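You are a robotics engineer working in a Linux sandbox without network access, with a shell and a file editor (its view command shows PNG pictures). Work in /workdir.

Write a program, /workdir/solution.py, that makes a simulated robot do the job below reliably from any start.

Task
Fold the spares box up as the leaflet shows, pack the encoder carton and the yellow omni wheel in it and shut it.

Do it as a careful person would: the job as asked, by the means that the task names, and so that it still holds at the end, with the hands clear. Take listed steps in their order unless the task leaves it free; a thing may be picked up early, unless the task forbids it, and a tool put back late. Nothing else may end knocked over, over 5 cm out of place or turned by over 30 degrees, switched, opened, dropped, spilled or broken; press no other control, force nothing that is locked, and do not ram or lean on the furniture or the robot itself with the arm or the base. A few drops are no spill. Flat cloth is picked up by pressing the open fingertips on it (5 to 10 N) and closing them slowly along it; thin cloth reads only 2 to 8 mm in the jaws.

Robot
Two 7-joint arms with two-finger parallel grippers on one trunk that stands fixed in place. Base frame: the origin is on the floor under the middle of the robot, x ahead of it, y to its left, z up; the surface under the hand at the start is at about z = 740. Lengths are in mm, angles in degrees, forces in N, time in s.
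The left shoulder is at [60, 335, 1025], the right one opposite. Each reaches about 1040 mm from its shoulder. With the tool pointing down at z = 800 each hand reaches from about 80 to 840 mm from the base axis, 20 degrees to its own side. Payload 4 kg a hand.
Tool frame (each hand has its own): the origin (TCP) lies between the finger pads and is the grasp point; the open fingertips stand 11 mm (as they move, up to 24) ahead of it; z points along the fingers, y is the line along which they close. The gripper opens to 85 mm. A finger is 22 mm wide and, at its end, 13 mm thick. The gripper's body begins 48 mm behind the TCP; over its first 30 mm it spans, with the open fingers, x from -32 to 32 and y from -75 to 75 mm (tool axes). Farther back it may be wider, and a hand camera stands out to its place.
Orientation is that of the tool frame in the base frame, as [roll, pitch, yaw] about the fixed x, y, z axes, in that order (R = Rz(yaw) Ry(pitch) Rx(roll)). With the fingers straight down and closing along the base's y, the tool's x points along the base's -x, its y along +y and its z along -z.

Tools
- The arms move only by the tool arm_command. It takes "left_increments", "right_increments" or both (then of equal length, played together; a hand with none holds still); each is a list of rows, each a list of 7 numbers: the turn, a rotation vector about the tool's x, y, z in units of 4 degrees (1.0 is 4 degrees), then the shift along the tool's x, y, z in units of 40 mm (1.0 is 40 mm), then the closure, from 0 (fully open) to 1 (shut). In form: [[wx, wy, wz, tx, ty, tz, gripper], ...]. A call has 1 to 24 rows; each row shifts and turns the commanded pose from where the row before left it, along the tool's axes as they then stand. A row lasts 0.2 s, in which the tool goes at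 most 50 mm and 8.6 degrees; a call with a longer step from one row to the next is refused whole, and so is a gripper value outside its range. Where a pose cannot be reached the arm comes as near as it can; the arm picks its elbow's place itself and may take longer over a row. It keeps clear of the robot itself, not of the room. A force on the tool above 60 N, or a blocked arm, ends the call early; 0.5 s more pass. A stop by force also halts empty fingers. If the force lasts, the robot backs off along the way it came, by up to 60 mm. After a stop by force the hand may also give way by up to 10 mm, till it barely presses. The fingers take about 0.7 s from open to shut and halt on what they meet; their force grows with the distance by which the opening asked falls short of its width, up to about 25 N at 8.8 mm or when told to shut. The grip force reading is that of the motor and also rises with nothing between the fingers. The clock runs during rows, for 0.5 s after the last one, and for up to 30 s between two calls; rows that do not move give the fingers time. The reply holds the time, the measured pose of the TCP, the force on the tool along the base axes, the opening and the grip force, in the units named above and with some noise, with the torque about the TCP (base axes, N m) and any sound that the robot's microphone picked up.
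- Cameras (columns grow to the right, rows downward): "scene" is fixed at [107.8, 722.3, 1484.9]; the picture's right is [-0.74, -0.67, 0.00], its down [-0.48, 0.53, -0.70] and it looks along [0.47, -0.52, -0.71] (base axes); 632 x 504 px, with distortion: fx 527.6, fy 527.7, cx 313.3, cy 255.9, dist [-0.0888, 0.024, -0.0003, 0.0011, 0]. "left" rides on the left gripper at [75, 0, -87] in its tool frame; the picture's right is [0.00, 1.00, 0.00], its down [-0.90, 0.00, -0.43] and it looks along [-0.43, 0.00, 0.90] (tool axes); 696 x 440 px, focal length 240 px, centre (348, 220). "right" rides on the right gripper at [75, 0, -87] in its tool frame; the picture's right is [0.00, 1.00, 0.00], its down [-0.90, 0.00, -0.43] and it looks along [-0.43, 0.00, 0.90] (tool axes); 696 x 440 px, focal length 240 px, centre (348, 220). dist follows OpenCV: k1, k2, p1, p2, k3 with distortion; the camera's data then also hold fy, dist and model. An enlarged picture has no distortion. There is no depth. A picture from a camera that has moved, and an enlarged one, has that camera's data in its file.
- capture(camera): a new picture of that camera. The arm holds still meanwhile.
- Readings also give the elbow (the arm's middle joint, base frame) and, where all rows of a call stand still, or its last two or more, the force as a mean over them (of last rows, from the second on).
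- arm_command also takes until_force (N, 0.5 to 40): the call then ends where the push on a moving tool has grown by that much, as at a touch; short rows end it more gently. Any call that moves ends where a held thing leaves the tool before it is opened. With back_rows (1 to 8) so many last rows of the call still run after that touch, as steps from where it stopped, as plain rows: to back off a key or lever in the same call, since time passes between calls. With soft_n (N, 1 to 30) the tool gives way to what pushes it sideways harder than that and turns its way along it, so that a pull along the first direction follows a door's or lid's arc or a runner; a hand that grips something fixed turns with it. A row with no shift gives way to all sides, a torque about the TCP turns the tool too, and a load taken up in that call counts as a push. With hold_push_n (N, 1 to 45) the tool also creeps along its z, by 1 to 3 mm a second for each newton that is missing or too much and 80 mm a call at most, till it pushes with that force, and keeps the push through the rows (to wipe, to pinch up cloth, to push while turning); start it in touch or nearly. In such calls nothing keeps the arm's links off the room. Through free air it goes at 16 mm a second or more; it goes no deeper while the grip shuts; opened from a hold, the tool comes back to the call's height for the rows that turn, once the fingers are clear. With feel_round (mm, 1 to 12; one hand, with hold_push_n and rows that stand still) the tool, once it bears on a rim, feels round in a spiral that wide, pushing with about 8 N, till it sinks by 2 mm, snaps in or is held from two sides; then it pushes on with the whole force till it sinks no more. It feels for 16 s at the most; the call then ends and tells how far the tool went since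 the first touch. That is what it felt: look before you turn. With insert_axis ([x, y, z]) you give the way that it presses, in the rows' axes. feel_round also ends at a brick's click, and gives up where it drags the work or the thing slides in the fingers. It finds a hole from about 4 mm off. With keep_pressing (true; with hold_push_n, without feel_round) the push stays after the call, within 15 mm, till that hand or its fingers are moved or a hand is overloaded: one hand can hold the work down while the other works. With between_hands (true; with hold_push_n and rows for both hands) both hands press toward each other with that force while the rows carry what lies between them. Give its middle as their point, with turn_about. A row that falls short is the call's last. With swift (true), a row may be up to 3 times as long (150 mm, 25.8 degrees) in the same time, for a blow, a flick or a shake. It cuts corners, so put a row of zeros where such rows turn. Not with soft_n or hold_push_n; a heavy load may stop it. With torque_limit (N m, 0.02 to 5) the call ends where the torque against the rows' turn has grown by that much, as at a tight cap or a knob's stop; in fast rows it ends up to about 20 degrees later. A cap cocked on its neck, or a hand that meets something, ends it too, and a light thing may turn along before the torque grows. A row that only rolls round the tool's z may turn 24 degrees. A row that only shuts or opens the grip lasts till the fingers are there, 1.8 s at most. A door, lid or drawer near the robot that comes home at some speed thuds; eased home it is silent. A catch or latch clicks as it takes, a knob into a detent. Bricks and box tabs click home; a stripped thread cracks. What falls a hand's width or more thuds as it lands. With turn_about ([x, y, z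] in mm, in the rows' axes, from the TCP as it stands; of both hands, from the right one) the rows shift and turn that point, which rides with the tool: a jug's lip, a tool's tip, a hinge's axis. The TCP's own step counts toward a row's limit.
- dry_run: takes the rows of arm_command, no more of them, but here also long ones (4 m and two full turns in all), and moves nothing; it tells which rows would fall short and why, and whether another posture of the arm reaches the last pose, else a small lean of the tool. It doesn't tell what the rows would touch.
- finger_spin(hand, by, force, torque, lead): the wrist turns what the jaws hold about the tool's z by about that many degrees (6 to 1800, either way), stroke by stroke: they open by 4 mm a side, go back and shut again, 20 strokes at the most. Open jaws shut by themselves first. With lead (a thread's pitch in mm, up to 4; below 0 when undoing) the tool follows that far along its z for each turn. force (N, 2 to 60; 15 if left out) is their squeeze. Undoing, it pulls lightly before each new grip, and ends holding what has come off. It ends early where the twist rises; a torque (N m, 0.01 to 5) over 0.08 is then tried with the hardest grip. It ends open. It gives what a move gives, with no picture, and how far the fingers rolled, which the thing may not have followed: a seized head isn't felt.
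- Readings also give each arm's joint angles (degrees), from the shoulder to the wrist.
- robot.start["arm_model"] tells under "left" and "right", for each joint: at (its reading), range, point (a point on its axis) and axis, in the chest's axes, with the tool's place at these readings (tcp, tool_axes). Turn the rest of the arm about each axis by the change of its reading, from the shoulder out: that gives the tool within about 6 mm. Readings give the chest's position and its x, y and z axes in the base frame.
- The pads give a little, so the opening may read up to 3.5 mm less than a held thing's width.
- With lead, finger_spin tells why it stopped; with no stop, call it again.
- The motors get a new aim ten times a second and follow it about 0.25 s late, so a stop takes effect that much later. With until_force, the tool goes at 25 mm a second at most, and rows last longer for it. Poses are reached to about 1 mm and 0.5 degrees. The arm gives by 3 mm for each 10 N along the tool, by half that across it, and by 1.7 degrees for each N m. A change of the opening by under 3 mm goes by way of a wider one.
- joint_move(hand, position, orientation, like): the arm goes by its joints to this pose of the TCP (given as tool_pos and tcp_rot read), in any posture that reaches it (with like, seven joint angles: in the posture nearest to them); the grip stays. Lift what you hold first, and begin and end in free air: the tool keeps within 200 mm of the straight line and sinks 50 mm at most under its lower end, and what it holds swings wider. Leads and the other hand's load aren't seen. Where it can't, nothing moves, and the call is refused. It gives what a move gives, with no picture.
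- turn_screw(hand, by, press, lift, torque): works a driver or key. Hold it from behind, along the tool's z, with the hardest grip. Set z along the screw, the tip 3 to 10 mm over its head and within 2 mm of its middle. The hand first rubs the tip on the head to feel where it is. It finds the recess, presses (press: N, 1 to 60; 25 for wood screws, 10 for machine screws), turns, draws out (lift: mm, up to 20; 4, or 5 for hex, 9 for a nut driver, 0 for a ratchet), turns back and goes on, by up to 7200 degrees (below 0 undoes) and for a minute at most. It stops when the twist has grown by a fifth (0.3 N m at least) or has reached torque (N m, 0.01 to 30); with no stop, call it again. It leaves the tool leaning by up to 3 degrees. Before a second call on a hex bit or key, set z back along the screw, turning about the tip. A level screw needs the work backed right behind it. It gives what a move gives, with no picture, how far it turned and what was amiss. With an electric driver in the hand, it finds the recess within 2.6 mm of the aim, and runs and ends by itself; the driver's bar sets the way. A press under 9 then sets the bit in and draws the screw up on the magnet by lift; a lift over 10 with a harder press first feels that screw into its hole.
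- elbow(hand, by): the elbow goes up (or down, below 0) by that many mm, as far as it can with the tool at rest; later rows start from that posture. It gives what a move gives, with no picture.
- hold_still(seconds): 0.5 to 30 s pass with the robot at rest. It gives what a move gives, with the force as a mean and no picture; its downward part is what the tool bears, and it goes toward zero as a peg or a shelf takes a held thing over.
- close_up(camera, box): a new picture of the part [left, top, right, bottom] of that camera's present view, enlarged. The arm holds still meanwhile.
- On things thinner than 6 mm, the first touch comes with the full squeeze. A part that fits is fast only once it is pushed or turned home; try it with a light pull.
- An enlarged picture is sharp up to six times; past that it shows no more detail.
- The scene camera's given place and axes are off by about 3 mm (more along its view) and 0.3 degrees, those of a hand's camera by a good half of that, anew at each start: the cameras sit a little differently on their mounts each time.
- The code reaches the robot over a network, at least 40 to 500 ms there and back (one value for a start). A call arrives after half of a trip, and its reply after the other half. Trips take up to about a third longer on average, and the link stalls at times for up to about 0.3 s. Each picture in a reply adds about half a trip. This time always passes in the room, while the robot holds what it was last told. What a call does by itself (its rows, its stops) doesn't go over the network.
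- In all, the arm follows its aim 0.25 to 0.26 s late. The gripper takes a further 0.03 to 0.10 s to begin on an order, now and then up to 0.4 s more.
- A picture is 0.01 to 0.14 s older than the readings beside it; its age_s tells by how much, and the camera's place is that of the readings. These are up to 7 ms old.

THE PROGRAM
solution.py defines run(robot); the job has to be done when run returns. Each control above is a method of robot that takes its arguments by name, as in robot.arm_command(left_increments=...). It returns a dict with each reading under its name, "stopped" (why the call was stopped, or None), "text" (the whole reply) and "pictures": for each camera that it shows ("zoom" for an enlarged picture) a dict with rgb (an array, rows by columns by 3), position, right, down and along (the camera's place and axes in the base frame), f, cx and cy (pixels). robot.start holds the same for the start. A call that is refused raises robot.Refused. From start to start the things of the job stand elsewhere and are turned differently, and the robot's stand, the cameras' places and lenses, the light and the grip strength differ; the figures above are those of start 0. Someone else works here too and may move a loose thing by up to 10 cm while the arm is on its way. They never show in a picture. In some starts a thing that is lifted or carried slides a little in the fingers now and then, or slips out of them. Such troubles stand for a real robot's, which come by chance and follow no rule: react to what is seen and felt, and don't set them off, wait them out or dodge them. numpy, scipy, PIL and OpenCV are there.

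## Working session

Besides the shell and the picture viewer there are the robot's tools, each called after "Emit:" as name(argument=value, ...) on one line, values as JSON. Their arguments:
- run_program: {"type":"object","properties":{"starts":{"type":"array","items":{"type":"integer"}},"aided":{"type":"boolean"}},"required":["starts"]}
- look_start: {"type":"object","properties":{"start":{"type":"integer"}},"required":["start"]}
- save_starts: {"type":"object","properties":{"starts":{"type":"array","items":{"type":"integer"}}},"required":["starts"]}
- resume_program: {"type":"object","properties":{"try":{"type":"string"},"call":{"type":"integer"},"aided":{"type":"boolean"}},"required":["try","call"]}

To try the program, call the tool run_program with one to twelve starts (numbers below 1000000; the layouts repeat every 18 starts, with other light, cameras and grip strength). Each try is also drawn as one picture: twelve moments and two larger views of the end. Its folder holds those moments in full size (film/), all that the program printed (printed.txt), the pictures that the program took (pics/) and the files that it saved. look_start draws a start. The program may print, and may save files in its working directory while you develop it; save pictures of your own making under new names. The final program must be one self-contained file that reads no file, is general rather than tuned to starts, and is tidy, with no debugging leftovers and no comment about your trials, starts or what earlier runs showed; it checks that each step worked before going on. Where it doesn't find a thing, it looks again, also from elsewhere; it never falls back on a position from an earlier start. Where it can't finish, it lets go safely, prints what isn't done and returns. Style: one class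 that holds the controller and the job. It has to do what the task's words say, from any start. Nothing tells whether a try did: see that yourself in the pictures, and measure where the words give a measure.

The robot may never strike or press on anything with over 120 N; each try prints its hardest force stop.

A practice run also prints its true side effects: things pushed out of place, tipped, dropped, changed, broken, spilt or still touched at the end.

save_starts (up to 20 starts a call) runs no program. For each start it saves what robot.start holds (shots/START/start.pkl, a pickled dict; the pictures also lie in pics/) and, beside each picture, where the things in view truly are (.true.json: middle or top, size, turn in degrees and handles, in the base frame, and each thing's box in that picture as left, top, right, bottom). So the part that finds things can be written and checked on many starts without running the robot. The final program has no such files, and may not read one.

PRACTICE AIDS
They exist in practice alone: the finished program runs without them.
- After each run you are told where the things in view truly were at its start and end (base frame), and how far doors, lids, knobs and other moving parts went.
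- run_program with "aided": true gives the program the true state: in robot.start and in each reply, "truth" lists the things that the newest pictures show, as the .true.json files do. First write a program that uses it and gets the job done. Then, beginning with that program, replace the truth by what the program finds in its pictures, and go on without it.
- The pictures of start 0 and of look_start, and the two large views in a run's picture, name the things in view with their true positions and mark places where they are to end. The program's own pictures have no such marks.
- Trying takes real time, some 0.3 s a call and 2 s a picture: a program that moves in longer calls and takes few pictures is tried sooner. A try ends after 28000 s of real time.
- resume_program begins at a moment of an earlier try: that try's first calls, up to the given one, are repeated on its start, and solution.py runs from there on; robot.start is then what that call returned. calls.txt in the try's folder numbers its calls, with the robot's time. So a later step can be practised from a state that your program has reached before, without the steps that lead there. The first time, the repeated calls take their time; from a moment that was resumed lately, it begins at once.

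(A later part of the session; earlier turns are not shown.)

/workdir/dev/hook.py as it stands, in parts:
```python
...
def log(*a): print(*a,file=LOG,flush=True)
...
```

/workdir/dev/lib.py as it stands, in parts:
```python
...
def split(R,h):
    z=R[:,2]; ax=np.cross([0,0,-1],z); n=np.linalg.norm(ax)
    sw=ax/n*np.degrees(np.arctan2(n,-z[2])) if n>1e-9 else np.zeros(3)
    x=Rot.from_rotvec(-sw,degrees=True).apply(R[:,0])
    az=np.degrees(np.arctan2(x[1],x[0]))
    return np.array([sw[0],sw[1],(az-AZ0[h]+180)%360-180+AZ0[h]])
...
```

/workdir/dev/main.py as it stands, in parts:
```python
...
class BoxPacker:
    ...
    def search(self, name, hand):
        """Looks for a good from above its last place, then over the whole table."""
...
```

Emit:
run_program(starts=[69,72,75,79], aided=true)

```text
start 69: the program ran to its end; ended at 680 s after 314 calls; force stops 0; side effects: none; picture: runs/072_start69/film.png
truly, at the start (base frame, mm): spares box middle [464.0, -99.0, 741.0], turned 180.0 degrees; encoder carton middle [416.0, 211.0, 749.0], turned 123.0 degrees; spares box inside top [464.0, -101.0, 743.0], turned 180.0 degrees; yellow omni wheel middle [292.0, -497.0, 748.0], turned 161.0 degrees; spares box inner wall middle [464.0, 34.0, 741.0], turned to 0.0 degrees (shut 90.0, open 0.0); spares box wall top middle [464.0, 8.0, 741.0], turned to -0.0 degrees (shut 90.0, open 0.0); spares box left front ear middle [569.0, -17.0, 741.0], turned to -0.0 degrees (shut 90.0, open 0.0); spares box front wall middle [464.0, -19.0, 741.0], turned to -0.0 degrees (shut 90.0, open 0.0); spares box left side middle [569.0, -99.0, 741.0], turned to -0.0 degrees (shut 90.0, open 0.0); spares box right front ear middle [359.0, -17.0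, 741.0], turned to -0.0 degrees (shut 90.0, open 0.0); leaflet middle [787.0, -97.0, 873.0], turned -88.0 degrees; spares box right side middle [359.0, -99.0, 741.0], turned to -0.0 degrees (shut 90.0, open 0.0); spares box left back ear middle [569.0, -179.0, 741.0], turned to 0.0 degrees (shut 90.0, open 0.0); spares box back wall middle [464.0, -179.0, 741.0], turned to -0.0 degrees (shut 90.0, open 0.0); spares box right back ear middle [359.0, -179.0, 741.0], turned to 0.0 degrees (shut 90.0, open 0.0); spares box left lid wing middle [558.0, -257.0, 741.0], turned to 0.0 degrees (shut 90.0, open 0.0)
truly, at the end (base frame, mm): spares box middle [474.0, -34.0, 741.0], turned -180.0 degrees; orange ball middle [456.0, -405.0, 765.0], turned 106.0 degrees; ball dish middle [456.0, -405.0, 749.0], turned -77.0 degrees
truly, parts that move: spares box inner wall turns from 90 (shut) to 0 (open) degrees: 0 at the start, 0 to 109.9 on the way, 97.1 at the end; spares box wall top turns from 90 (shut) to 0 (open) degrees: -0 at the start, -0 to 102.4 on the way, 83.3 at the end; spares box left front ear turns from 90 (shut) to 0 (open) degrees: -0 at the start, -27 to 154.7 on the way, 89.6 at the end; spares box front wall turns from 90 (shut) to 0 (open) degrees: -0 at the start, -0.1 to 90.2 on the way, 89.5 at the end; spares box left side turns from 90 (shut) to 0 (open) degrees: -0 at the start, -0 to 145.9 on the way, 89.3 at the end; spares box right front ear turns from 90 (shut) to 0 (open) degrees: -0 at the start, -54.2 to 158 on the way, 89.6 at the end; spares box right side turns from 90 (shut) to 0 (open) degrees: -0 at the start, -0 to 153.4 on the way, 90 at the end; spares box left back ear turns from 90 (shut) to 0 (open) degrees: 0 at the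 start, -27 to 153.8 on the way, 89.4 at the end
The box is folded, packed and shut.

start 72: the program ran to its end; ended at 865 s after 433 calls; force stops 0; side effects: none; picture: runs/072_start72/film.png
truly, at the start (base frame, mm): spares box middle [445.0, 248.0, 741.0], turned -153.0 degrees; encoder carton middle [499.0, 478.0, 749.0], turned -24.0 degrees; spares box inside top [446.0, 246.0, 743.0], turned -153.0 degrees; yellow omni wheel middle [499.0, -100.0, 748.0], turned -42.0 degrees; spares box right lid wing middle [434.0, 64.0, 741.0], turned to 0.0 degrees (shut 90.0, open 0.0); spares box right back ear middle [388.0, 129.0, 741.0], turned to 0.0 degrees (shut 90.0, open 0.0); spares box lid middle [516.0, 110.0, 741.0], turned to -0.0 degrees (shut 90.0, open 0.0); spares box lid flap middle [549.0, 47.0, 741.0], turned to 0.0 degrees (shut 90.0, open 0.0); spares box right side middle [352.0, 199.0, 741.0], turned to -0.0 degrees (shut 90.0, open 0.0); spares box back wall middle [482.0, 176.0, 741.0], turned to -0.0 degrees (shut 90.0, open 0.0); orange ball middle [488.0, -210.0, 765.0], turned 71.0 degrees; spares box right front ear middle [314.0, 273.0, 741.0], turned to -0.0 degrees (shut 90.0, open 0.0); ball dish middle [488.0, -210.0, 749.0], turned -112.0 degrees; spares box left lid wing middle [601.0, 150.0, 741.0], turned to 0.0 degrees (shut 90.0, open 0.0); spares box left front ear middle [501.0, 369.0, 741.0], turned to -0.0 degrees (shut 90.0, open 0.0); spares box inner wall middle [384.0, 366.0, 741.0], turned to 0.0 degrees (shut 90.0, open 0.0)
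truly, at the end (base frame, mm): spares box middle [435.0, 121.0, 741.0], turned -10.0 degrees; encoder carton middle [494.0, 108.0, 752.0], turned 80.0 degrees; spares box inside top [436.0, 123.0, 743.0], turned -10.0 degrees; orange ball middle [488.0, -210.0, 765.0], turned 71.0 degrees; ball dish middle [488.0, -210.0, 749.0], turned -112.0 degrees; spares box left back ear middle [390.0, 183.0, 765.0], turned to 89.4 degrees (shut 90.0, open 0.0); spares box back wall middle [445.0, 178.0, 765.0], turned to 86.1 degrees (shut 90.0, open 0.0); spares box right back ear middle [499.0, 164.0, 765.0], turned to 89.3 degrees (shut 90.0, open 0.0); spares box lid middle [437.0, 130.0, 799.0], turned to 81.5 degrees (shut 90.0, open 0.0); spares box left lid wing middle [362.0, 137.0, 784.0], turned to 97.0 degrees (shut 90.0, open 0.0); spares box left side middle [355.0, 135.0, 765.0], turned to 90.5 degrees (shut 90.0, open 0.0)
truly, parts that move: spares box right lid wing turns from 90 (shut) to 0 (open) degrees: 0 at the start, 0 to 166.7 on the way, 92.1 at the end; spares box right back ear turns from 90 (shut) to 0 (open) degrees: 0 at the start, -27.9 to 155.3 on the way, 89.3 at the end; spares box lid turns from 90 (shut) to 0 (open) degrees: -0 at the start, -0.2 to 81.5 on the way, 81.5 at the end; spares box lid flap turns from 90 (shut) to 0 (open) degrees: 0 at the start, 0 to 106.9 on the way, 93.3 at the end; spares box right side turns from 90 (shut) to 0 (open) degrees: -0 at the start, -0 to 146.6 on the way, 90 at the end; spares box back wall turns from 90 (shut) to 0 (open) degrees: -0 at the start, -0.2 to 90.5 on the way, 86.1 at the end; spares box right front ear turns from 90 (shut) to 0 (open) degrees: -0 at the start, -27.9 to 155 on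 the way, 89.6 at the end; spares box left lid wing turns from 90 (shut) to 0 (open) degrees: 0 at the start, 0 to 166.6 on the way, 97 at the end
The box is folded, packed and shut.

start 75: the program ran to its end; ended at 675 s after 340 calls; force stops 0; side effects: none; picture: runs/072_start75/film.png
truly, at the start (base frame, mm): spares box middle [471.0, 153.0, 741.0], turned -178.0 degrees; encoder carton middle [464.0, 374.0, 749.0], turned -167.0 degrees; spares box inside top [471.0, 152.0, 743.0], turned -178.0 degrees; yellow omni wheel middle [336.0, -239.0, 748.0], turned 156.0 degrees; spares box right lid wing middle [381.0, -7.0, 741.0], turned to 0.0 degrees (shut 90.0, open 0.0); spares box inner wall middle [468.0, 287.0, 741.0], turned to 0.0 degrees (shut 90.0, open 0.0); spares box wall top middle [468.0, 260.0, 741.0], turned to -0.0 degrees (shut 90.0, open 0.0); leaflet middle [713.0, 240.0, 873.0], turned -85.0 degrees; spares box right back ear middle [368.0, 71.0, 741.0], turned to 0.0 degrees (shut 90.0, open 0.0); spares box front wall middle [469.0, 234.0, 741.0], turned to -0.0 degrees (shut 90.0, open 0.0); spares box lid middle [475.0, -2.0, 741.0], turned to -0.0 degrees (shut 90.0, open 0.0); spares box left front ear middle [574.0, 238.0, 741.0], turned to -0.0 degrees (shut 90.0, open 0.0); spares box lid flap middle [477.0, -72.0, 741.0], turned to 0.0 degrees (shut 90.0, open 0.0); spares box back wall middle [473.0, 73.0, 741.0], turned to -0.0 degrees (shut 90.0, open 0.0); spares box right side middle [366.0, 150.0, 741.0], turned to -0.0 degrees (shut 90.0, open 0.0); spares box right front ear middle [364.0, 233.0, 741.0], turned to -0.0 degrees (shut 90.0, open 0.0)
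truly, at the end (base frame, mm): spares box wall top middle [451.0, 135.0, 789.0], turned to 83.4 degrees (shut 90.0, open 0.0); leaflet middle [725.0, 241.0, 873.0], turned -85.0 degrees; spares box front wall middle [452.0, 139.0, 765.0], turned to 89.4 degrees (shut 90.0, open 0.0); spares box inner wall middle [451.0, 132.0, 766.0], turned to 95.7 degrees (shut 90.0, open 0.0); spares box lid flap middle [451.0, 127.0, 769.0], turned to 86.7 degrees (shut 90.0, open 0.0)
truly, parts that move: spares box right lid wing turns from 90 (shut) to 0 (open) degrees: 0 at the start, 0 to 166.7 on the way, 96.7 at the end; spares box inner wall turns from 90 (shut) to 0 (open) degrees: 0 at the start, 0 to 108.8 on the way, 95.7 at the end; spares box wall top turns from 90 (shut) to 0 (open) degrees: -0 at the start, -0 to 105 on the way, 83.4 at the end; spares box right back ear turns from 90 (shut) to 0 (open) degrees: 0 at the start, -50.8 to 154.4 on the way, 89.4 at the end; spares box front wall turns from 90 (shut) to 0 (open) degrees: -0 at the start, -0.1 to 90.6 on the way, 89.4 at the end; spares box lid turns from 90 (shut) to 0 (open) degrees: -0 at the start, -0.2 to 92.8 on the way, 92.8 at the end; spares box left front ear turns from 90 (shut) to 0 (open) degrees: -0 at the start, -27.9 to 156.8 on the way, 89.6 at the end; spares box lid flap turns from 90 (shut) to 0 (open) degrees: 0 at the start, 0 to 111.7 on the way, 86.7 at the end
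The box is folded, packed and shut.

start 79: the program ran to its end; ended at 699 s after 353 calls; force stops 0; side effects: none; picture: runs/072_start79/film.png
truly, at the start (base frame, mm): spares box middle [656.0, 59.0, 741.0], turned 56.0 degrees; encoder carton middle [481.0, 332.0, 749.0], turned -78.0 degrees; spares box inside top [654.0, 59.0, 743.0], turned 56.0 degrees; yellow omni wheel middle [442.0, -59.0, 748.0], turned -113.0 degrees; spares box lid flap middle [468.0, 185.0, 741.0], turned to 0.0 degrees (shut 90.0, open 0.0); spares box right lid wing middle [577.0, 225.0, 741.0], turned to 0.0 degrees (shut 90.0, open 0.0); spares box left back ear middle [531.0, 16.0, 741.0], turned to 0.0 degrees (shut 90.0, open 0.0); spares box left side middle [597.0, -29.0, 741.0], turned to -0.0 degrees (shut 90.0, open 0.0); spares box lid middle [527.0, 145.0, 741.0], turned to -0.0 degrees (shut 90.0, open 0.0); spares box left lid wing middle [472.0, 69.0, 741.0], turned to 0.0 degrees (shut 90.0, open 0.0); orange ball middle [631.0, -234.0, 765.0], turned 126.0 degrees; spares box right back ear middle [648.0, 190.0, 741.0], turned to 0.0 degrees (shut 90.0, open 0.0); ball dish middle [631.0, -234.0, 749.0], turned -57.0 degrees; spares box left front ear middle [665.0, -75.0, 741.0], turned to -0.0 degrees (shut 90.0, open 0.0); spares box back wall middle [589.0, 103.0, 741.0], turned to -0.0 degrees (shut 90.0, open 0.0); spares box right side middle [714.0, 146.0, 741.0], turned to -0.0 degrees (shut 90.0, open 0.0)
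truly, at the end (base frame, mm): spares box middle [550.0, 145.0, 741.0], turned -1.0 degrees; spares box inside top [551.0, 147.0, 743.0], turned -1.0 degrees; yellow omni wheel middle [524.0, 146.0, 751.0], turned 147.0 degrees; spares box left back ear middle [497.0, 200.0, 765.0], turned to 89.3 degrees (shut 90.0, open 0.0); spares box back wall middle [552.0, 203.0, 765.0], turned to 86.2 degrees (shut 90.0, open 0.0); orange ball middle [631.0, -234.0, 765.0], turned 126.0 degrees; spares box left lid wing middle [475.0, 150.0, 783.0], turned to 96.0 degrees (shut 90.0, open 0.0); ball dish middle [631.0, -234.0, 749.0], turned -57.0 degrees; spares box lid middle [551.0, 154.0, 799.0], turned to 81.6 degrees (shut 90.0, open 0.0); spares box right back ear middle [607.0, 197.0, 765.0], turned to 89.3 degrees (shut 90.0, open 0.0); spares box left side middle [469.0, 147.0, 765.0], turned to 90.0 degrees (shut 90.0, open 0.0)
truly, parts that move: spares box lid flap turns from 90 (shut) to 0 (open) degrees: 0 at the start, 0 to 105.1 on the way, 93.3 at the end; spares box right lid wing turns from 90 (shut) to 0 (open) degrees: 0 at the start, 0 to 168.5 on the way, 95.2 at the end; spares box left back ear turns from 90 (shut) to 0 (open) degrees: 0 at the start, -59.5 to 156.5 on the way, 89.3 at the end; spares box left side turns from 90 (shut) to 0 (open) degrees: -0 at the start, -0 to 154.9 on the way, 90 at the end; spares box lid turns from 90 (shut) to 0 (open) degrees: -0 at the start, -0.2 to 81.7 on the way, 81.6 at the end; spares box left lid wing turns from 90 (shut) to 0 (open) degrees: 0 at the start, 0 to 165.3 on the way, 96 at the end; spares box right back ear turns from 90 (shut) to 0 (open) degrees: 0 at the start, -25.7 to 152.7 on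 the way, 89.3 at the end; spares box left front ear turns from 90 (shut) to 0 (open) degrees: -0 at the start, -59.5 to 157.3 on the way, 89.6 at the end
The box is folded, packed and shut.
```

```bash
cd /workdir && for s in 72 79 75 69; do echo "#### $s"; sed -n '/step 6/,$p' runs/072_start$s/log.txt | cut -c1-170 | grep -v "^[0-9]* [0-9]*s look 0.0[0-9] [^=]*$" | tail -22; grep -E " (lower_lid|shut|ease_lid_back) " runs/072_start$s/forces.txt | cut -c1-120; done
```

```text
#### 72
339 omni wheel [445.4  19.8 179.5  28.4] ([447.0, 21.0, 768.0], -17.0) [-21.9 -32.5]
RETRY pack ('omni wheel', -21) 1
342 omni wheel [443.   16.7  37.5  34.4] ([447.0, 21.0, 768.0], -17.0) [-24.3 -35.6]
TROUBLE forced slip 346 omni wheel -34
353 omni wheel [448.   14.2 155.9  15.3] ([450.0, 17.0, 771.0], -23.0) [-24.7 -37.2]
357 omni wheel [456.7  53.7  83.9  48.2] ([458.0, 55.0, 751.0], 17.0) [-16.    2.9]
RETRY pack ('omni wheel', -21) 2
360 omni wheel [457.   53.6 173.9  48.9] ([458.0, 55.0, 751.0], 17.0) [-15.7   2.7]
TROUBLE forced slip 364 omni wheel -33
371 omni wheel [440.3  59.1 173.6  49.1] ([441.0, 60.0, 751.0], 12.0) [-40.8   7.4]
RETRY pack ('omni wheel', -21) 3
374 omni wheel [440.2  58.8  79.4  48.5] ([441.0, 60.0, 751.0], 12.0) [-40.9   6.9]
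   !! 376 753.1 ["stopped in row 3 (right hand): the force on the tool changed by as much as was asked; the commanded pose now lies on the row's line, as far along as t"]
381 omni wheel [439.8  58.6  11.8  48.8] ([440.0, 59.0, 751.0], 11.0) [-40.7   7.5]
   !! 383 763.2 ["stopped in row 3 (right hand): the force on the tool changed by as much as was asked; the commanded pose now lies on the row's line, as far along as t"]
388 omni wheel [439.7  57.9 168.6  49.4] ([440.0, 59.0, 751.0], 11.0) [-40.8   7.1]
   !! 390 774.0 ["stopped in row 3 (right hand): the force on the tool changed by as much as was asked; the commanded pose now lies on the row's line, as far along as t"]
395 omni wheel [403.2  64.1  82.9  48. ] ([404.0, 65.0, 751.0], 11.0) [-26.7  -0.1]
406 omni wheel [409.   66.1  27.7  48.7] ([409.0, 67.0, 751.0], 3.0) [-21.1   2.6]
== step 8 shut_box from call 406
428 shut True 92 {'back': 86.1, 'lid': 81.5, 'flap': 93.3}
cpu 73.572802242
407 809.0 lower_lid l [-0.9  0.3 -0.7] r [-0.4  0.   0.1] 0.1 0.0
408 811.5 lower_lid l [ 0.7  0.6 -0.8] r [-0.4 -0.1  0.1] 0.1 0.0
409 815.5 lower_lid l [-0.   0.4  0.1] r [ 0.2 -0.3  0.2] 0.1 0.0
410 818.0 lower_lid l [0.6 1.1 0.4] r [ 0.3 -0.9  0.2] 0.1 0.0
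411 823.1 lower_lid l [0.  1.2 0.9] r [ 0.1 -1.1 -0. ] 80.4 0.0
412 826.0 lower_lid l [0.1 0.3 1.3] r [0.1 0.5 0. ] 80.7 0.0
413 827.7 lower_lid l [0.1 0.  0. ] r [ 0.1 -0.3  0.6] 80.6 0.0
414 830.7 lower_lid l [-0.4  3.3  0.1] r [-0.2 -3.1  1.1] 79.9 0.0
415 831.6 lower_lid l [-0.6  2.6  0. ] r [ 0.3 -3.5  1.9] 79.9 0.0
416 833.3 lower_lid l [-0.2  3.   2.3] r [-0.  -3.  -0.4] 78.7 0.0
417 834.8 lower_lid l [-2.7  0.9 10.9] r [-0.  -0.4 -0.1] 79.5 0.0
418 836.9 ease_lid_back r [-0.4  0.2  0.5] 0.0
419 838.0 ease_lid_back l [ 0.7  0.8 -0.8] 85.2
420 840.9 ease_lid_back l [ 0.6 -0.   0.5] 77.7
421 842.5 shut r [0.2 0.2 0.4] 0.0
424 849.3 shut r [ 0.5  0.3 -0.4] 85.3
426 851.0 shut r [ 0.2  0.2 -1. ] 0.0
427 854.8 shut r [0.6 0.4 0.7] 0.0
#### 79
267 omni wheel [ 469.2 -269.3    0.1   45.1] ([469.0, -269.0, 748.0], -113.0) [ -70.6 -266.8]
TROUBLE forced slip 270 omni wheel -37
277 omni wheel [515.   9.   5.  49.] ([515.0, 9.0, 751.0], 123.0) [-27.1  11.5]
RETRY pack ('omni wheel', -21) 1
280 omni wheel [515.2   9.  166.9  49.6] ([515.0, 9.0, 751.0], 123.0) [-27.   11.2]
TROUBLE forced slip 284 omni wheel -36
291 583s look 0.03 [545.   -1.3  89.3] err [-0.   0.7  0.3] flap=38/46
291 omni wheel [533.5   6.8   7.9  49.5] ([534.0, 6.0, 751.0], -151.0) [-11.6   8. ]
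RETRY pack ('omni wheel', -21) 2
294 586s look 0.03 [545.   -1.5  89.3] err [0.  0.5 0.3] flap=38/46
294 omni wheel [533.5   7.4 179.7  47.5] ([534.0, 6.0, 751.0], -151.0) [-11.6   8.8]
   !! 296 591.7 ["stopped in row 3 (right hand): the force on the tool changed by as much as was asked; the commanded pose now lies on the row's line, as far along as t"]
301 omni wheel [533.9   6.5   3.6  49.1] ([534.0, 7.0, 751.0], -151.0) [-11.6   8. ]
TROUBLE forced slip 305 omni wheel -40
312 omni wheel [524.6   8.6  34.4  49.3] ([525.0, 8.0, 751.0], 148.0) [-21.    8.9]
RETRY pack ('omni wheel', -21) 3
315 omni wheel [525.3   8.4 173.3  48.3] ([525.0, 8.0, 751.0], 148.0) [-20.5   9. ]
   !! 321 631.8 ["stopped in row 2 (right hand): the force on the tool changed by as much as was asked; the commanded pose now lies on the row's line, as far along as t"]
326 omni wheel [524.5   2.4   3.8  48.8] ([524.0, 3.0, 751.0], 147.0) [-26.3   1.5]
== step 8 shut_box from call 326
348 shut True 91 {'back': 86.2, 'lid': 81.6, 'flap': 93.3}
cpu 51.771015121
327 642.4 lower_lid l [-0.5  0.4  0. ] r [0.6 0.6 0.2] 0.0 0.0
328 644.2 lower_lid l [0.5 0.  0. ] r [ 0.  -0.1  0.8] 0.0 0.0
329 647.5 lower_lid l [-0.1  0.5 -0. ] r [ 0.1 -0.4  0.2] 0.0 0.0
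330 649.9 lower_lid l [0.3 1.5 0.6] r [ 0.3 -1.3  0.3] 0.0 0.0
331 655.0 lower_lid l [-0.3  0.9  1. ] r [-0.1 -1.1  0.2] 80.3 0.0
332 657.8 lower_lid l [0.2 0.5 1.3] r [ 0.2 -0.   0.1] 80.3 0.0
333 659.5 lower_lid l [-0.3  0.4  0.1] r [ 0.5 -0.2  0.8] 80.3 0.0
334 661.3 lower_lid l [-0.1  3.8 -1.4] r [ 0.7 -3.6  1.7] 81.1 0.0
335 663.5 lower_lid l [-0.2  3.   1.6] r [ 0.  -3.3 -0.2] 77.9 0.0
336 665.0 lower_lid l [-1.8  1.   8. ] r [ 0.  -0.3 -0. ] 78.8 0.0
337 668.0 lower_lid l [-3.6  1.9 15.6] r [ 0.1  0.1 -0.2] 79.3 0.0
338 670.2 ease_lid_back r [ 0.1 -0.4 -0.1] 0.0
339 671.3 ease_lid_back l [1.1 1.  0. ] 81.8
340 674.2 ease_lid_back l [ 0.3 -0.4  0.5] 76.3
341 675.9 shut r [-0.2  0.4 -0.1] 0.0
344 683.0 shut r [0.2 0.  0.3] 85.6
346 684.3 shut r [-0.3  0.5 -0.9] 0.0
347 688.8 shut r [ 0.2 -0.5 -0.9] 0.0
#### 75
252 omni wheel [414.3 107.3 167.8  34.5] ([415.0, 106.0, 767.0], 168.0) [-23.6 -30.5]
RETRY pack ('omni wheel', -21) 1
255 omni wheel [414.8 107.2 165.4  34.6] ([415.0, 106.0, 767.0], 168.0) [-23.9 -30.9]
TROUBLE forced slip 259 omni wheel -32
266 omni wheel [419.1 113.2 175.8  30.5] ([421.0, 112.0, 768.0], 171.0) [-24.9 -32.8]
270 omni wheel [420.9 114.4  26.3  36.1] ([421.0, 112.0, 768.0], 171.0) [-23.3 -35. ]
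RETRY pack ('omni wheel', -21) 2
273 omni wheel [421.  113.1 175.1  30.1] ([421.0, 112.0, 768.0], 171.0) [-23.3 -34. ]
TROUBLE forced slip 277 omni wheel -30
284 omni wheel [422.5 115.9 175.2  29.8] ([423.0, 114.0, 768.0], 169.0) [-30.7 -34.7]
288 omni wheel [422.2 115.3 176.1  29.3] ([423.0, 114.0, 768.0], 169.0) [-30.2 -33.6]
RETRY pack ('omni wheel', -21) 3
291 omni wheel [422.7 115.6 176.1  29.1] ([423.0, 114.0, 768.0], 169.0) [-30.3 -34.1]
   !! 297 578.6 ["stopped in row 2 (left hand): the force on the tool changed by as much as was asked; the commanded pose now lies on the row's line, as far along as th"]
302 omni wheel [434.9 101.5 164.2  48.9] ([433.0, 101.0, 751.0], 159.0) [-17.8 -19.4]
== step 8 shut_box from call 302
   !! 321 631.7 ["stopped in row 3 (left hand): the force on the tool changed by as much as was asked; the commanded pose now lies on the row's line, as far along as th"]
322 shut False 86 {'back': 87.1, 'lid': 90.3, 'flap': 88.0}
RETRY shut () 1
   !! 334 664.6 ["stopped in row 3 (left hand): the force on the tool changed by as much as was asked; the commanded pose now lies on the row's line, as far along as th"]
335 shut True 90 {'back': 87.3, 'lid': 92.8, 'flap': 86.7}
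cpu 50.806588163
303 589.3 lower_lid l [-0.9  0.4  0.3] r [-0.6  0.9 -0.5] 0.1 0.0
304 591.7 lower_lid l [0.  0.3 0. ] r [-0.3 -0.5  0. ] 0.1 0.0
305 595.0 lower_lid l [ 0.1 -0.3 -0.2] r [0.1 0.5 0.3] 0.1 0.0
306 597.4 lower_lid l [ 0.  -0.8 -0.1] r [-0.3  1.1  0.8] 0.1 0.0
307 602.5 lower_lid l [-0.1 -1.1  0.2] r [-0.5  1.4  0.5] 0.1 80.4
308 605.3 lower_lid l [ 0.2  0.3 -0.5] r [-0.2 -0.1  1.4] 0.1 80.4
309 607.0 lower_lid l [ 0.5 -0.5  0.9] r [0.1 0.3 0.4] 0.1 80.4
310 608.8 lower_lid l [-0.2 -3.6  0.2] r [0.  3.9 0.2] 0.1 77.6
311 610.4 lower_lid l [ 0.3 -3.  -0.5] r [-1.   3.2  2.2] 0.1 78.3
312 612.4 lower_lid l [-0.  -0.1  0.1] r [0.2 0.1 0.2] 0.1 77.8
313 615.4 lower_lid l [-0.   0.  -0.1] r [-0.7  0.4  5.1] 0.1 77.3
314 618.4 lower_lid r [ 0.1 -0.3  0.5] 82.4
315 619.9 shut l [-0.3 -0.5  0.3] 0.1
318 626.7 shut l [-0.3  0.8 -0.2] 85.4
320 628.0 shut l [ 0.6  0.1 -0.2] 0.0
321 631.7 shut l [ 0.2  0.7 -0.3] 0.0
323 636.7 lower_lid l [-0.4 -1.1 -0.2] r [-0.7  0.5  0.1] 0.0 0.0
324 640.3 lower_lid l [ 0.1 -0.5 -0.3] r [-0.6 -0.1 -0.1] 0.0 80.3
325 642.8 lower_lid l [ 0.2 -0.4  0.2] r [ 0.  -0.3 -0.1] 0.0 80.3
326 646.3 lower_lid l [ 0.1 -0.1  0. ] r [-0.2  0.1  2. ] 0.0 77.6
327 650.0 lower_lid r [-0.6 -0.9 -0.4] 82.3
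328 651.8 shut l [0.  0.6 0.8] 0.0
331 659.2 shut l [-0.8  0.   0. ] 85.3
333 660.5 shut l [ 1.1 -0.5 -0.3] 1.2
334 664.6 shut l [-0.8  0.3 -1. ] 0.4
#### 69
224 encoder carton [512.3 -36.2  89.   39.2] ([512.0, -36.0, 752.0], -91.0) [33.2 -2.2]
230 encoder carton [525.9 -37.2  88.4  38.9] ([526.0, -37.0, 752.0], -92.0) [49.8 -2.4]
== step 7 pack_wheel from call 230
233 omni wheel [325.4 282.7  18.   45.3] ([325.0, 282.0, 748.0], 175.0) [-159.3 -316.7]
TROUBLE forced slip 236 omni wheel -37
243 omni wheel [440.8 -47.4 130.3  49.1] ([441.0, -48.0, 751.0], 154.0) [-34.9  10.4]
RETRY pack ('omni wheel', -21) 1
246 omni wheel [440.8 -47.3  12.6  48.9] ([441.0, -48.0, 751.0], 154.0) [-34.8  10.6]
TROUBLE forced slip 250 omni wheel -38
257 omni wheel [452.1 -47.1 115.3  49. ] ([453.0, -47.0, 751.0], -157.0) [-22.4  10. ]
RETRY pack ('omni wheel', -21) 2
260 omni wheel [452.  -46.8 179.2  48.2] ([453.0, -47.0, 751.0], -157.0) [-22.7   8.6]
TROUBLE forced slip 264 omni wheel -35
271 omni wheel [445.1  -5.6 168.3  25.7] ([448.0, -6.0, 769.0], -168.0) [-36.8 -33.7]
275 omni wheel [445.8  -5.8 165.1  26.3] ([448.0, -6.0, 769.0], -168.0) [-35.8 -32.8]
RETRY pack ('omni wheel', -21) 3
278 omni wheel [444.   -5.  162.5  25.7] ([448.0, -6.0, 769.0], -168.0) [-37.6 -34.4]
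289 omni wheel [463.8 -16.6 172.6  48.5] ([465.0, -16.0, 751.0], -148.0) [-11.3 -19.9]
== step 8 shut_box from call 289
   !! 308 670.1 ["stopped in row 4 (left hand): the force on the tool changed by as much as was asked; the commanded pose now lies on the row's line, as far along as th"]
309 shut True 87 {'back': 87.1, 'lid': 89.6, 'flap': 88.3}
cpu 47.063042672
290 624.9 lower_lid l [-0.2  0.4 -0.8] r [-0.2  0.2  0. ] 0.1 0.0
291 626.8 lower_lid l [-1.1  0.  -0.3] r [ 0.3 -0.8 -0.7] 0.1 0.0
292 630.2 lower_lid l [ 0.  -0.7 -0.2] r [0.2 0.7 0.2] 0.1 0.0
293 632.8 lower_lid l [-0.1 -0.9 -0. ] r [0.3 1.4 1. ] 0.1 0.0
294 638.1 lower_lid l [ 0.  -0.7  0.2] r [-0.1  0.8  0.8] 0.1 80.7
295 641.1 lower_lid l [-0.2  0.3  0.1] r [-0.3  0.5  1.1] 0.1 80.7
296 643.0 lower_lid l [ 0.5 -0.6  0.8] r [-0.3  0.4 -0.2] 0.1 80.7
297 645.5 lower_lid l [-0.  -3.5  0.7] r [0.1 3.8 0. ] 0.1 80.7
298 647.3 lower_lid l [-0.3 -2.9  0.1] r [0.2 2.3 3.1] 0.1 78.4
299 649.5 lower_lid l [ 0.3 -0.2  0. ] r [-0.2  0.6  1.2] 0.1 77.6
300 652.7 lower_lid l [ 0.1 -0.1 -0.2] r [-1.3  0.8  6.5] 0.1 77.6
301 655.9 lower_lid r [0.1 0.4 0.1] 82.5
302 657.6 shut l [ 0.3  0.1 -0.7] 0.1
305 663.8 shut l [-0.4  0.6  0.1] 85.0
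307 666.1 shut l [0.3 0.1 0. ] 0.1
308 670.1 shut l [-0.5  0.4  0.2] 0.1
```

View /workdir/runs/072_start72/film.png

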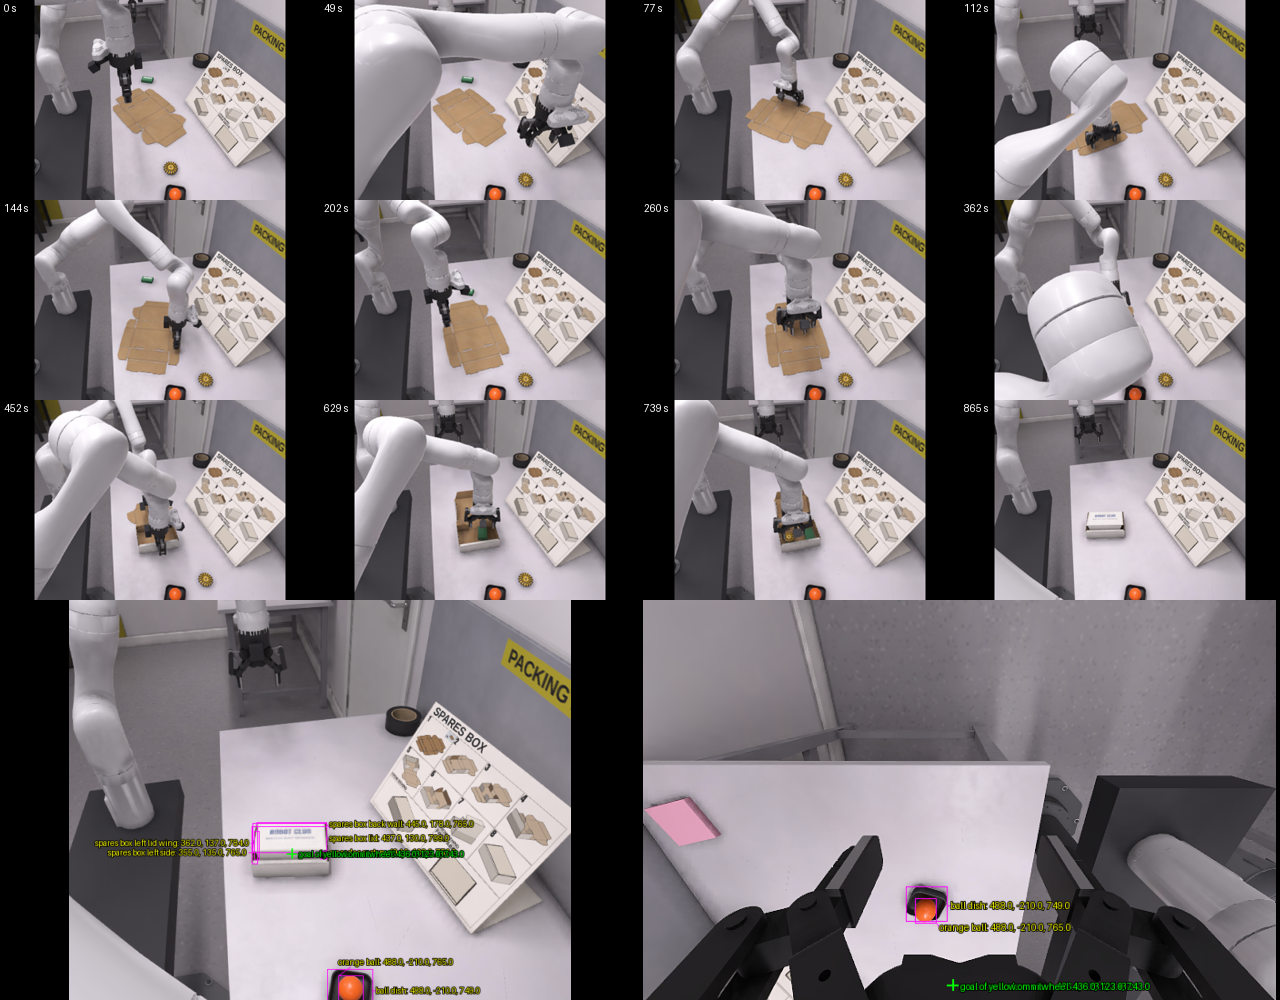

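```bash
cd /workdir && cat > /tmp/s.py <<'E'
import glob,re
for d in sorted(glob.glob('runs/06[3-9]_start*')+glob.glob('runs/072_*')):
    L=open(d+'/log.txt').read()
    if 'step 8' not in L: continue
    c=re.findall(r'encoder carton \[([^\]]*)\].*\[([^\]]*)\]\n',L)[-1]
    w=re.findall(r'omni wheel \[([^\]]*)\].*\[([^\]]*)\]\n',L)[-1]
    W=re.findall(r'W\+=(\d+)/?(\d*)',L)
    F=[l for l in open(d+'/forces.txt') if ' lower_lid ' in l]
    flip=float(re.findall(r'cal \[([^\]]*)\]',L)[0].split()[2]); lid='l' if abs((flip-90+180)%360-180)<90 else 'r'
    f=[re.search(lid+r' \[([^\]]*)\]',l.split('lower_lid')[1]) for l in F[9:11]]
    print(d[5:],'C',c[1].split(),'a %.0f'%((float(c[0].split()[2])-flip+90)%180-90),'Wh',w[1].split(),'W+',W[-1:], [m and m.group(1).split()[::2] for m in f], re.findall(r'shut (\w+ \d+).*lid\': ([\d.]+)',L))
E
python3 /tmp/s.py | tr -d "'"
```

```text
063_start36 C [49.3, -3.8] a 14 Wh [-22.2, 2.8] W+ [(94, 93)] [[0.3, 0.], [0.1, 0.]] []
063_start37 C [49.8, 2.6] a 0 Wh [-20., 5.] W+ [(94, 94)] [[-0.3, 1.6], [0.7, 1.2]] [(True 90, 93.6)]
063_start38 C [49.9, 3.3] a 0 Wh [-21.6, 3.4] W+ [(93, 92)] [[0.7, 2.6], [-0.1, 1.3]] [(True 91, 93.5)]
063_start40 C [50.9, 1.7] a -1 Wh [-20.5, 3.7] W+ [(93, 92)] [[-0.3, 1.1], [-0.1, 0.5]] [(True 92, 93.8)]
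063_start41 C [49.4, 2.4] a -0 Wh [-20.3, 3.3] W+ [(94, 93)] [[-0.3, 1.2], [0., 0.8]] [(True 92, 94.0)]
063_start44 C [49.9, -0.2] a 0 Wh [-20.8, 1.6] W+ [(93, 92)] [[0.1, 1.5], [0.1, 0.4]] [(True 92, 94.4)]
063_start45 C [50.8, 1.4] a 0 Wh [-22., 3.6] W+ [(93, 92)] [[0.4, 1.5], [-0.2, 0.8]] [(True 92, 94.5)]
063_start47 C [50., 1.3] a 1 Wh [-22.4, 1.7] W+ [(91, 90)] [[0., 1.5], [0.1, 0.8]] [(True 90, 92.7)]
063_start48 C [49.9, 3.1] a 0 Wh [-21.8, 1.9] W+ [(94, 93)] [[0.4, 2.4], [-0.3, 2.]] [(True 93, 94.6)]
064_start50 C [50.2, 2.3] a -2 Wh [-20.4, 2.6] W+ [(95, 94)] [[-0.4, 2.], [0.5, 0.7]] [(True 92, 93.6)]
064_start51 C [50.4, 3.] a 2 Wh [-19.5, 7.3] W+ [(83, 92)] [[-0., 1.1], [-0.3, 1.]] [(True 91, 93.1)]
064_start52 C [50.6, -4.4] a -2 Wh [-20.4, 1.] W+ [(93, 93)] [[0.3, 1.7], [-0.2, 0.2]] [(True 92, 93.9)]
064_start53 C [49.6, -0.7] a -0 Wh [-23., 1.6] W+ [(94, 93)] [[-0.2, 3.4], [0.6, 1.2]] [(True 91, 93.6)]
064_start54 C [50.2, 1.3] a -1 Wh [-21.7, 2.9] W+ [(93, 93)] [[0.5, 2.8], [0.5, 1.3]] [(True 91, 93.9)]
064_start57 C [50.5, -3.] a 1 Wh [-20.7, 1.7] W+ [(85, 93)] [[-0.3, 1.3], [0.4, 0.5]] [(True 91, 93.5)]
064_start61 C [50.3, 0.6] a -1 Wh [-20.9, 4.6] W+ [(95, 94)] [[-0.6, 1.7], [0.1, 0.7]] [(True 91, 93.2)]
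065_start49 C [50.6, 1.1] a -0 Wh [-20.8, 2.9] W+ [(93, 92)] [[-0.3, 1.7], [-0.4, 1.3]] [(True 91, 93.5)]
065_start55 C [50.9, -1.6] a 0 Wh [-18.6, 4.4] W+ [(94, 94)] [[-0.6, 2.], [-0.2, 0.7]] [(True 92, 94.0)]
065_start56 C [49.8, 3.7] a -0 Wh [-21.3, 3.8] W+ [(93, 92)] [[-0.7, 0.], [0., 1.3]] [(True 91, 93.5)]
065_start58 C [50.1, 1.] a 0 Wh [-23.1, 2.2] W+ [(93, 92)] [[0.2, 0.1], [0.4, 1.]] [(True 92, 93.7)]
065_start59 C [50.3, 2.8] a -1 Wh [-20., 3.2] W+ [(93, 92)] [[0.2, 1.], [0.4, 1.5]] [(True 92, 94.1)]
065_start60 C [50.4, 2.8] a -1 Wh [-21.3, 2.7] W+ [(93, 92)] [[1.5, 1.4], [0.4, 1.8]] [(True 92, 94.6)]
065_start62 C [50.3, 0.8] a 0 Wh [-18.3, 4.2] W+ [(94, 93)] [[-0.5, 2.4], [-0.2, 1.4]] [(True 90, 93.4)]
065_start64 C [51.2, -0.5] a 1 Wh [-19.2, 4.6] W+ [(94, 93)] [[0.1, 1.3], [0.4, 0.6]] [(True 92, 94.2)]
066_start66 C [50.1, 10.5] a -0 Wh [-16.8, 3.] W+ [(92, 91)] [[-0.2, 1.5], [-0., 1.4]] [(True 92, 94.7)]
066_start69 C [50.9, -4.1] a 30 Wh [-19.1, 2.5] W+ [(94, 93)] [[0.1, 1.4], [0.1, 0.6]] [(True 91, 93.0)]
066_start71 C [48.6, 10.] a -1 Wh [-15.4, -11.5] W+ [(93, 92)] [[0.2, 3.3], [0.1, 1.1]] [(True 91, 93.1)]
067_start66 C [50.9, -1.4] a -1 Wh [-20.7, 1.3] W+ [(93, 92)] [[-0.6, 1.3], [1.4, 3.8]] [(True 91, 93.6)]
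067_start69 C [50.7, 6.5] a 0 Wh [-19.8, 2.4] W+ [(93, 93)] [[-0.3, 1.6], [-0.1, 1.1]] [(True 93, 95.6)]
067_start70 C [49.7, 4.4] a -1 Wh [-20.2, 4.2] W+ [(92, 92)] [[-0.3, 1.7], [0.1, 1.]] [(True 91, 94.2)]
067_start71 C [51.2, 0.7] a -0 Wh [-20.7, 4.2] W+ [(93, 92)] [[0.2, 2.], [-0.2, 1.2]] [(True 91, 93.2)]
068_start66 C [50.1, -2.2] a 0 Wh [-15.2, -3.2] W+ [(93, 93)] [[-0., 1.7], [0.4, 1.1]] [(True 91, 93.3)]
068_start71 C [49.8, -6.6] a 0 Wh [-29., -0.8] W+ [(93, 92)] [[-0.1, 1.8], [-0.1, 0.8]] [(True 92, 94.5)]
069_start70 C [51.9, 0.7] a -2 Wh [-29.4, 3.5] W+ [(92, 92)] [[-0.1, 0.2], [0.1, 1.]] [(True 92, 93.7)]
072_start69 C [49.8, -2.4] a 0 Wh [-11.3, -19.9] W+ [(95, 94)] [[-0.2, 1.2], [-1.3, 6.5]] [(True 87, 89.6)]
072_start72 C [49.5, -1.7] a 0 Wh [-21.1, 2.6] W+ [(93, 92)] [[-0.2, 2.3], [-2.7, 10.9]] [(True 92, 81.5)]
072_start75 C [51., 1.8] a 0 Wh [-17.8, -19.4] W+ [(93, 92)] [[0.2, 0.2], [-0.7, 5.1]] [(False 86, 90.3), (True 90, 92.8)]
072_start79 C [49.8, 1.3] a -0 Wh [-26.3, 1.5] W+ [(94, 93)] [[-1.8, 8.], [-3.6, 15.6]] [(True 91, 81.6)]
```

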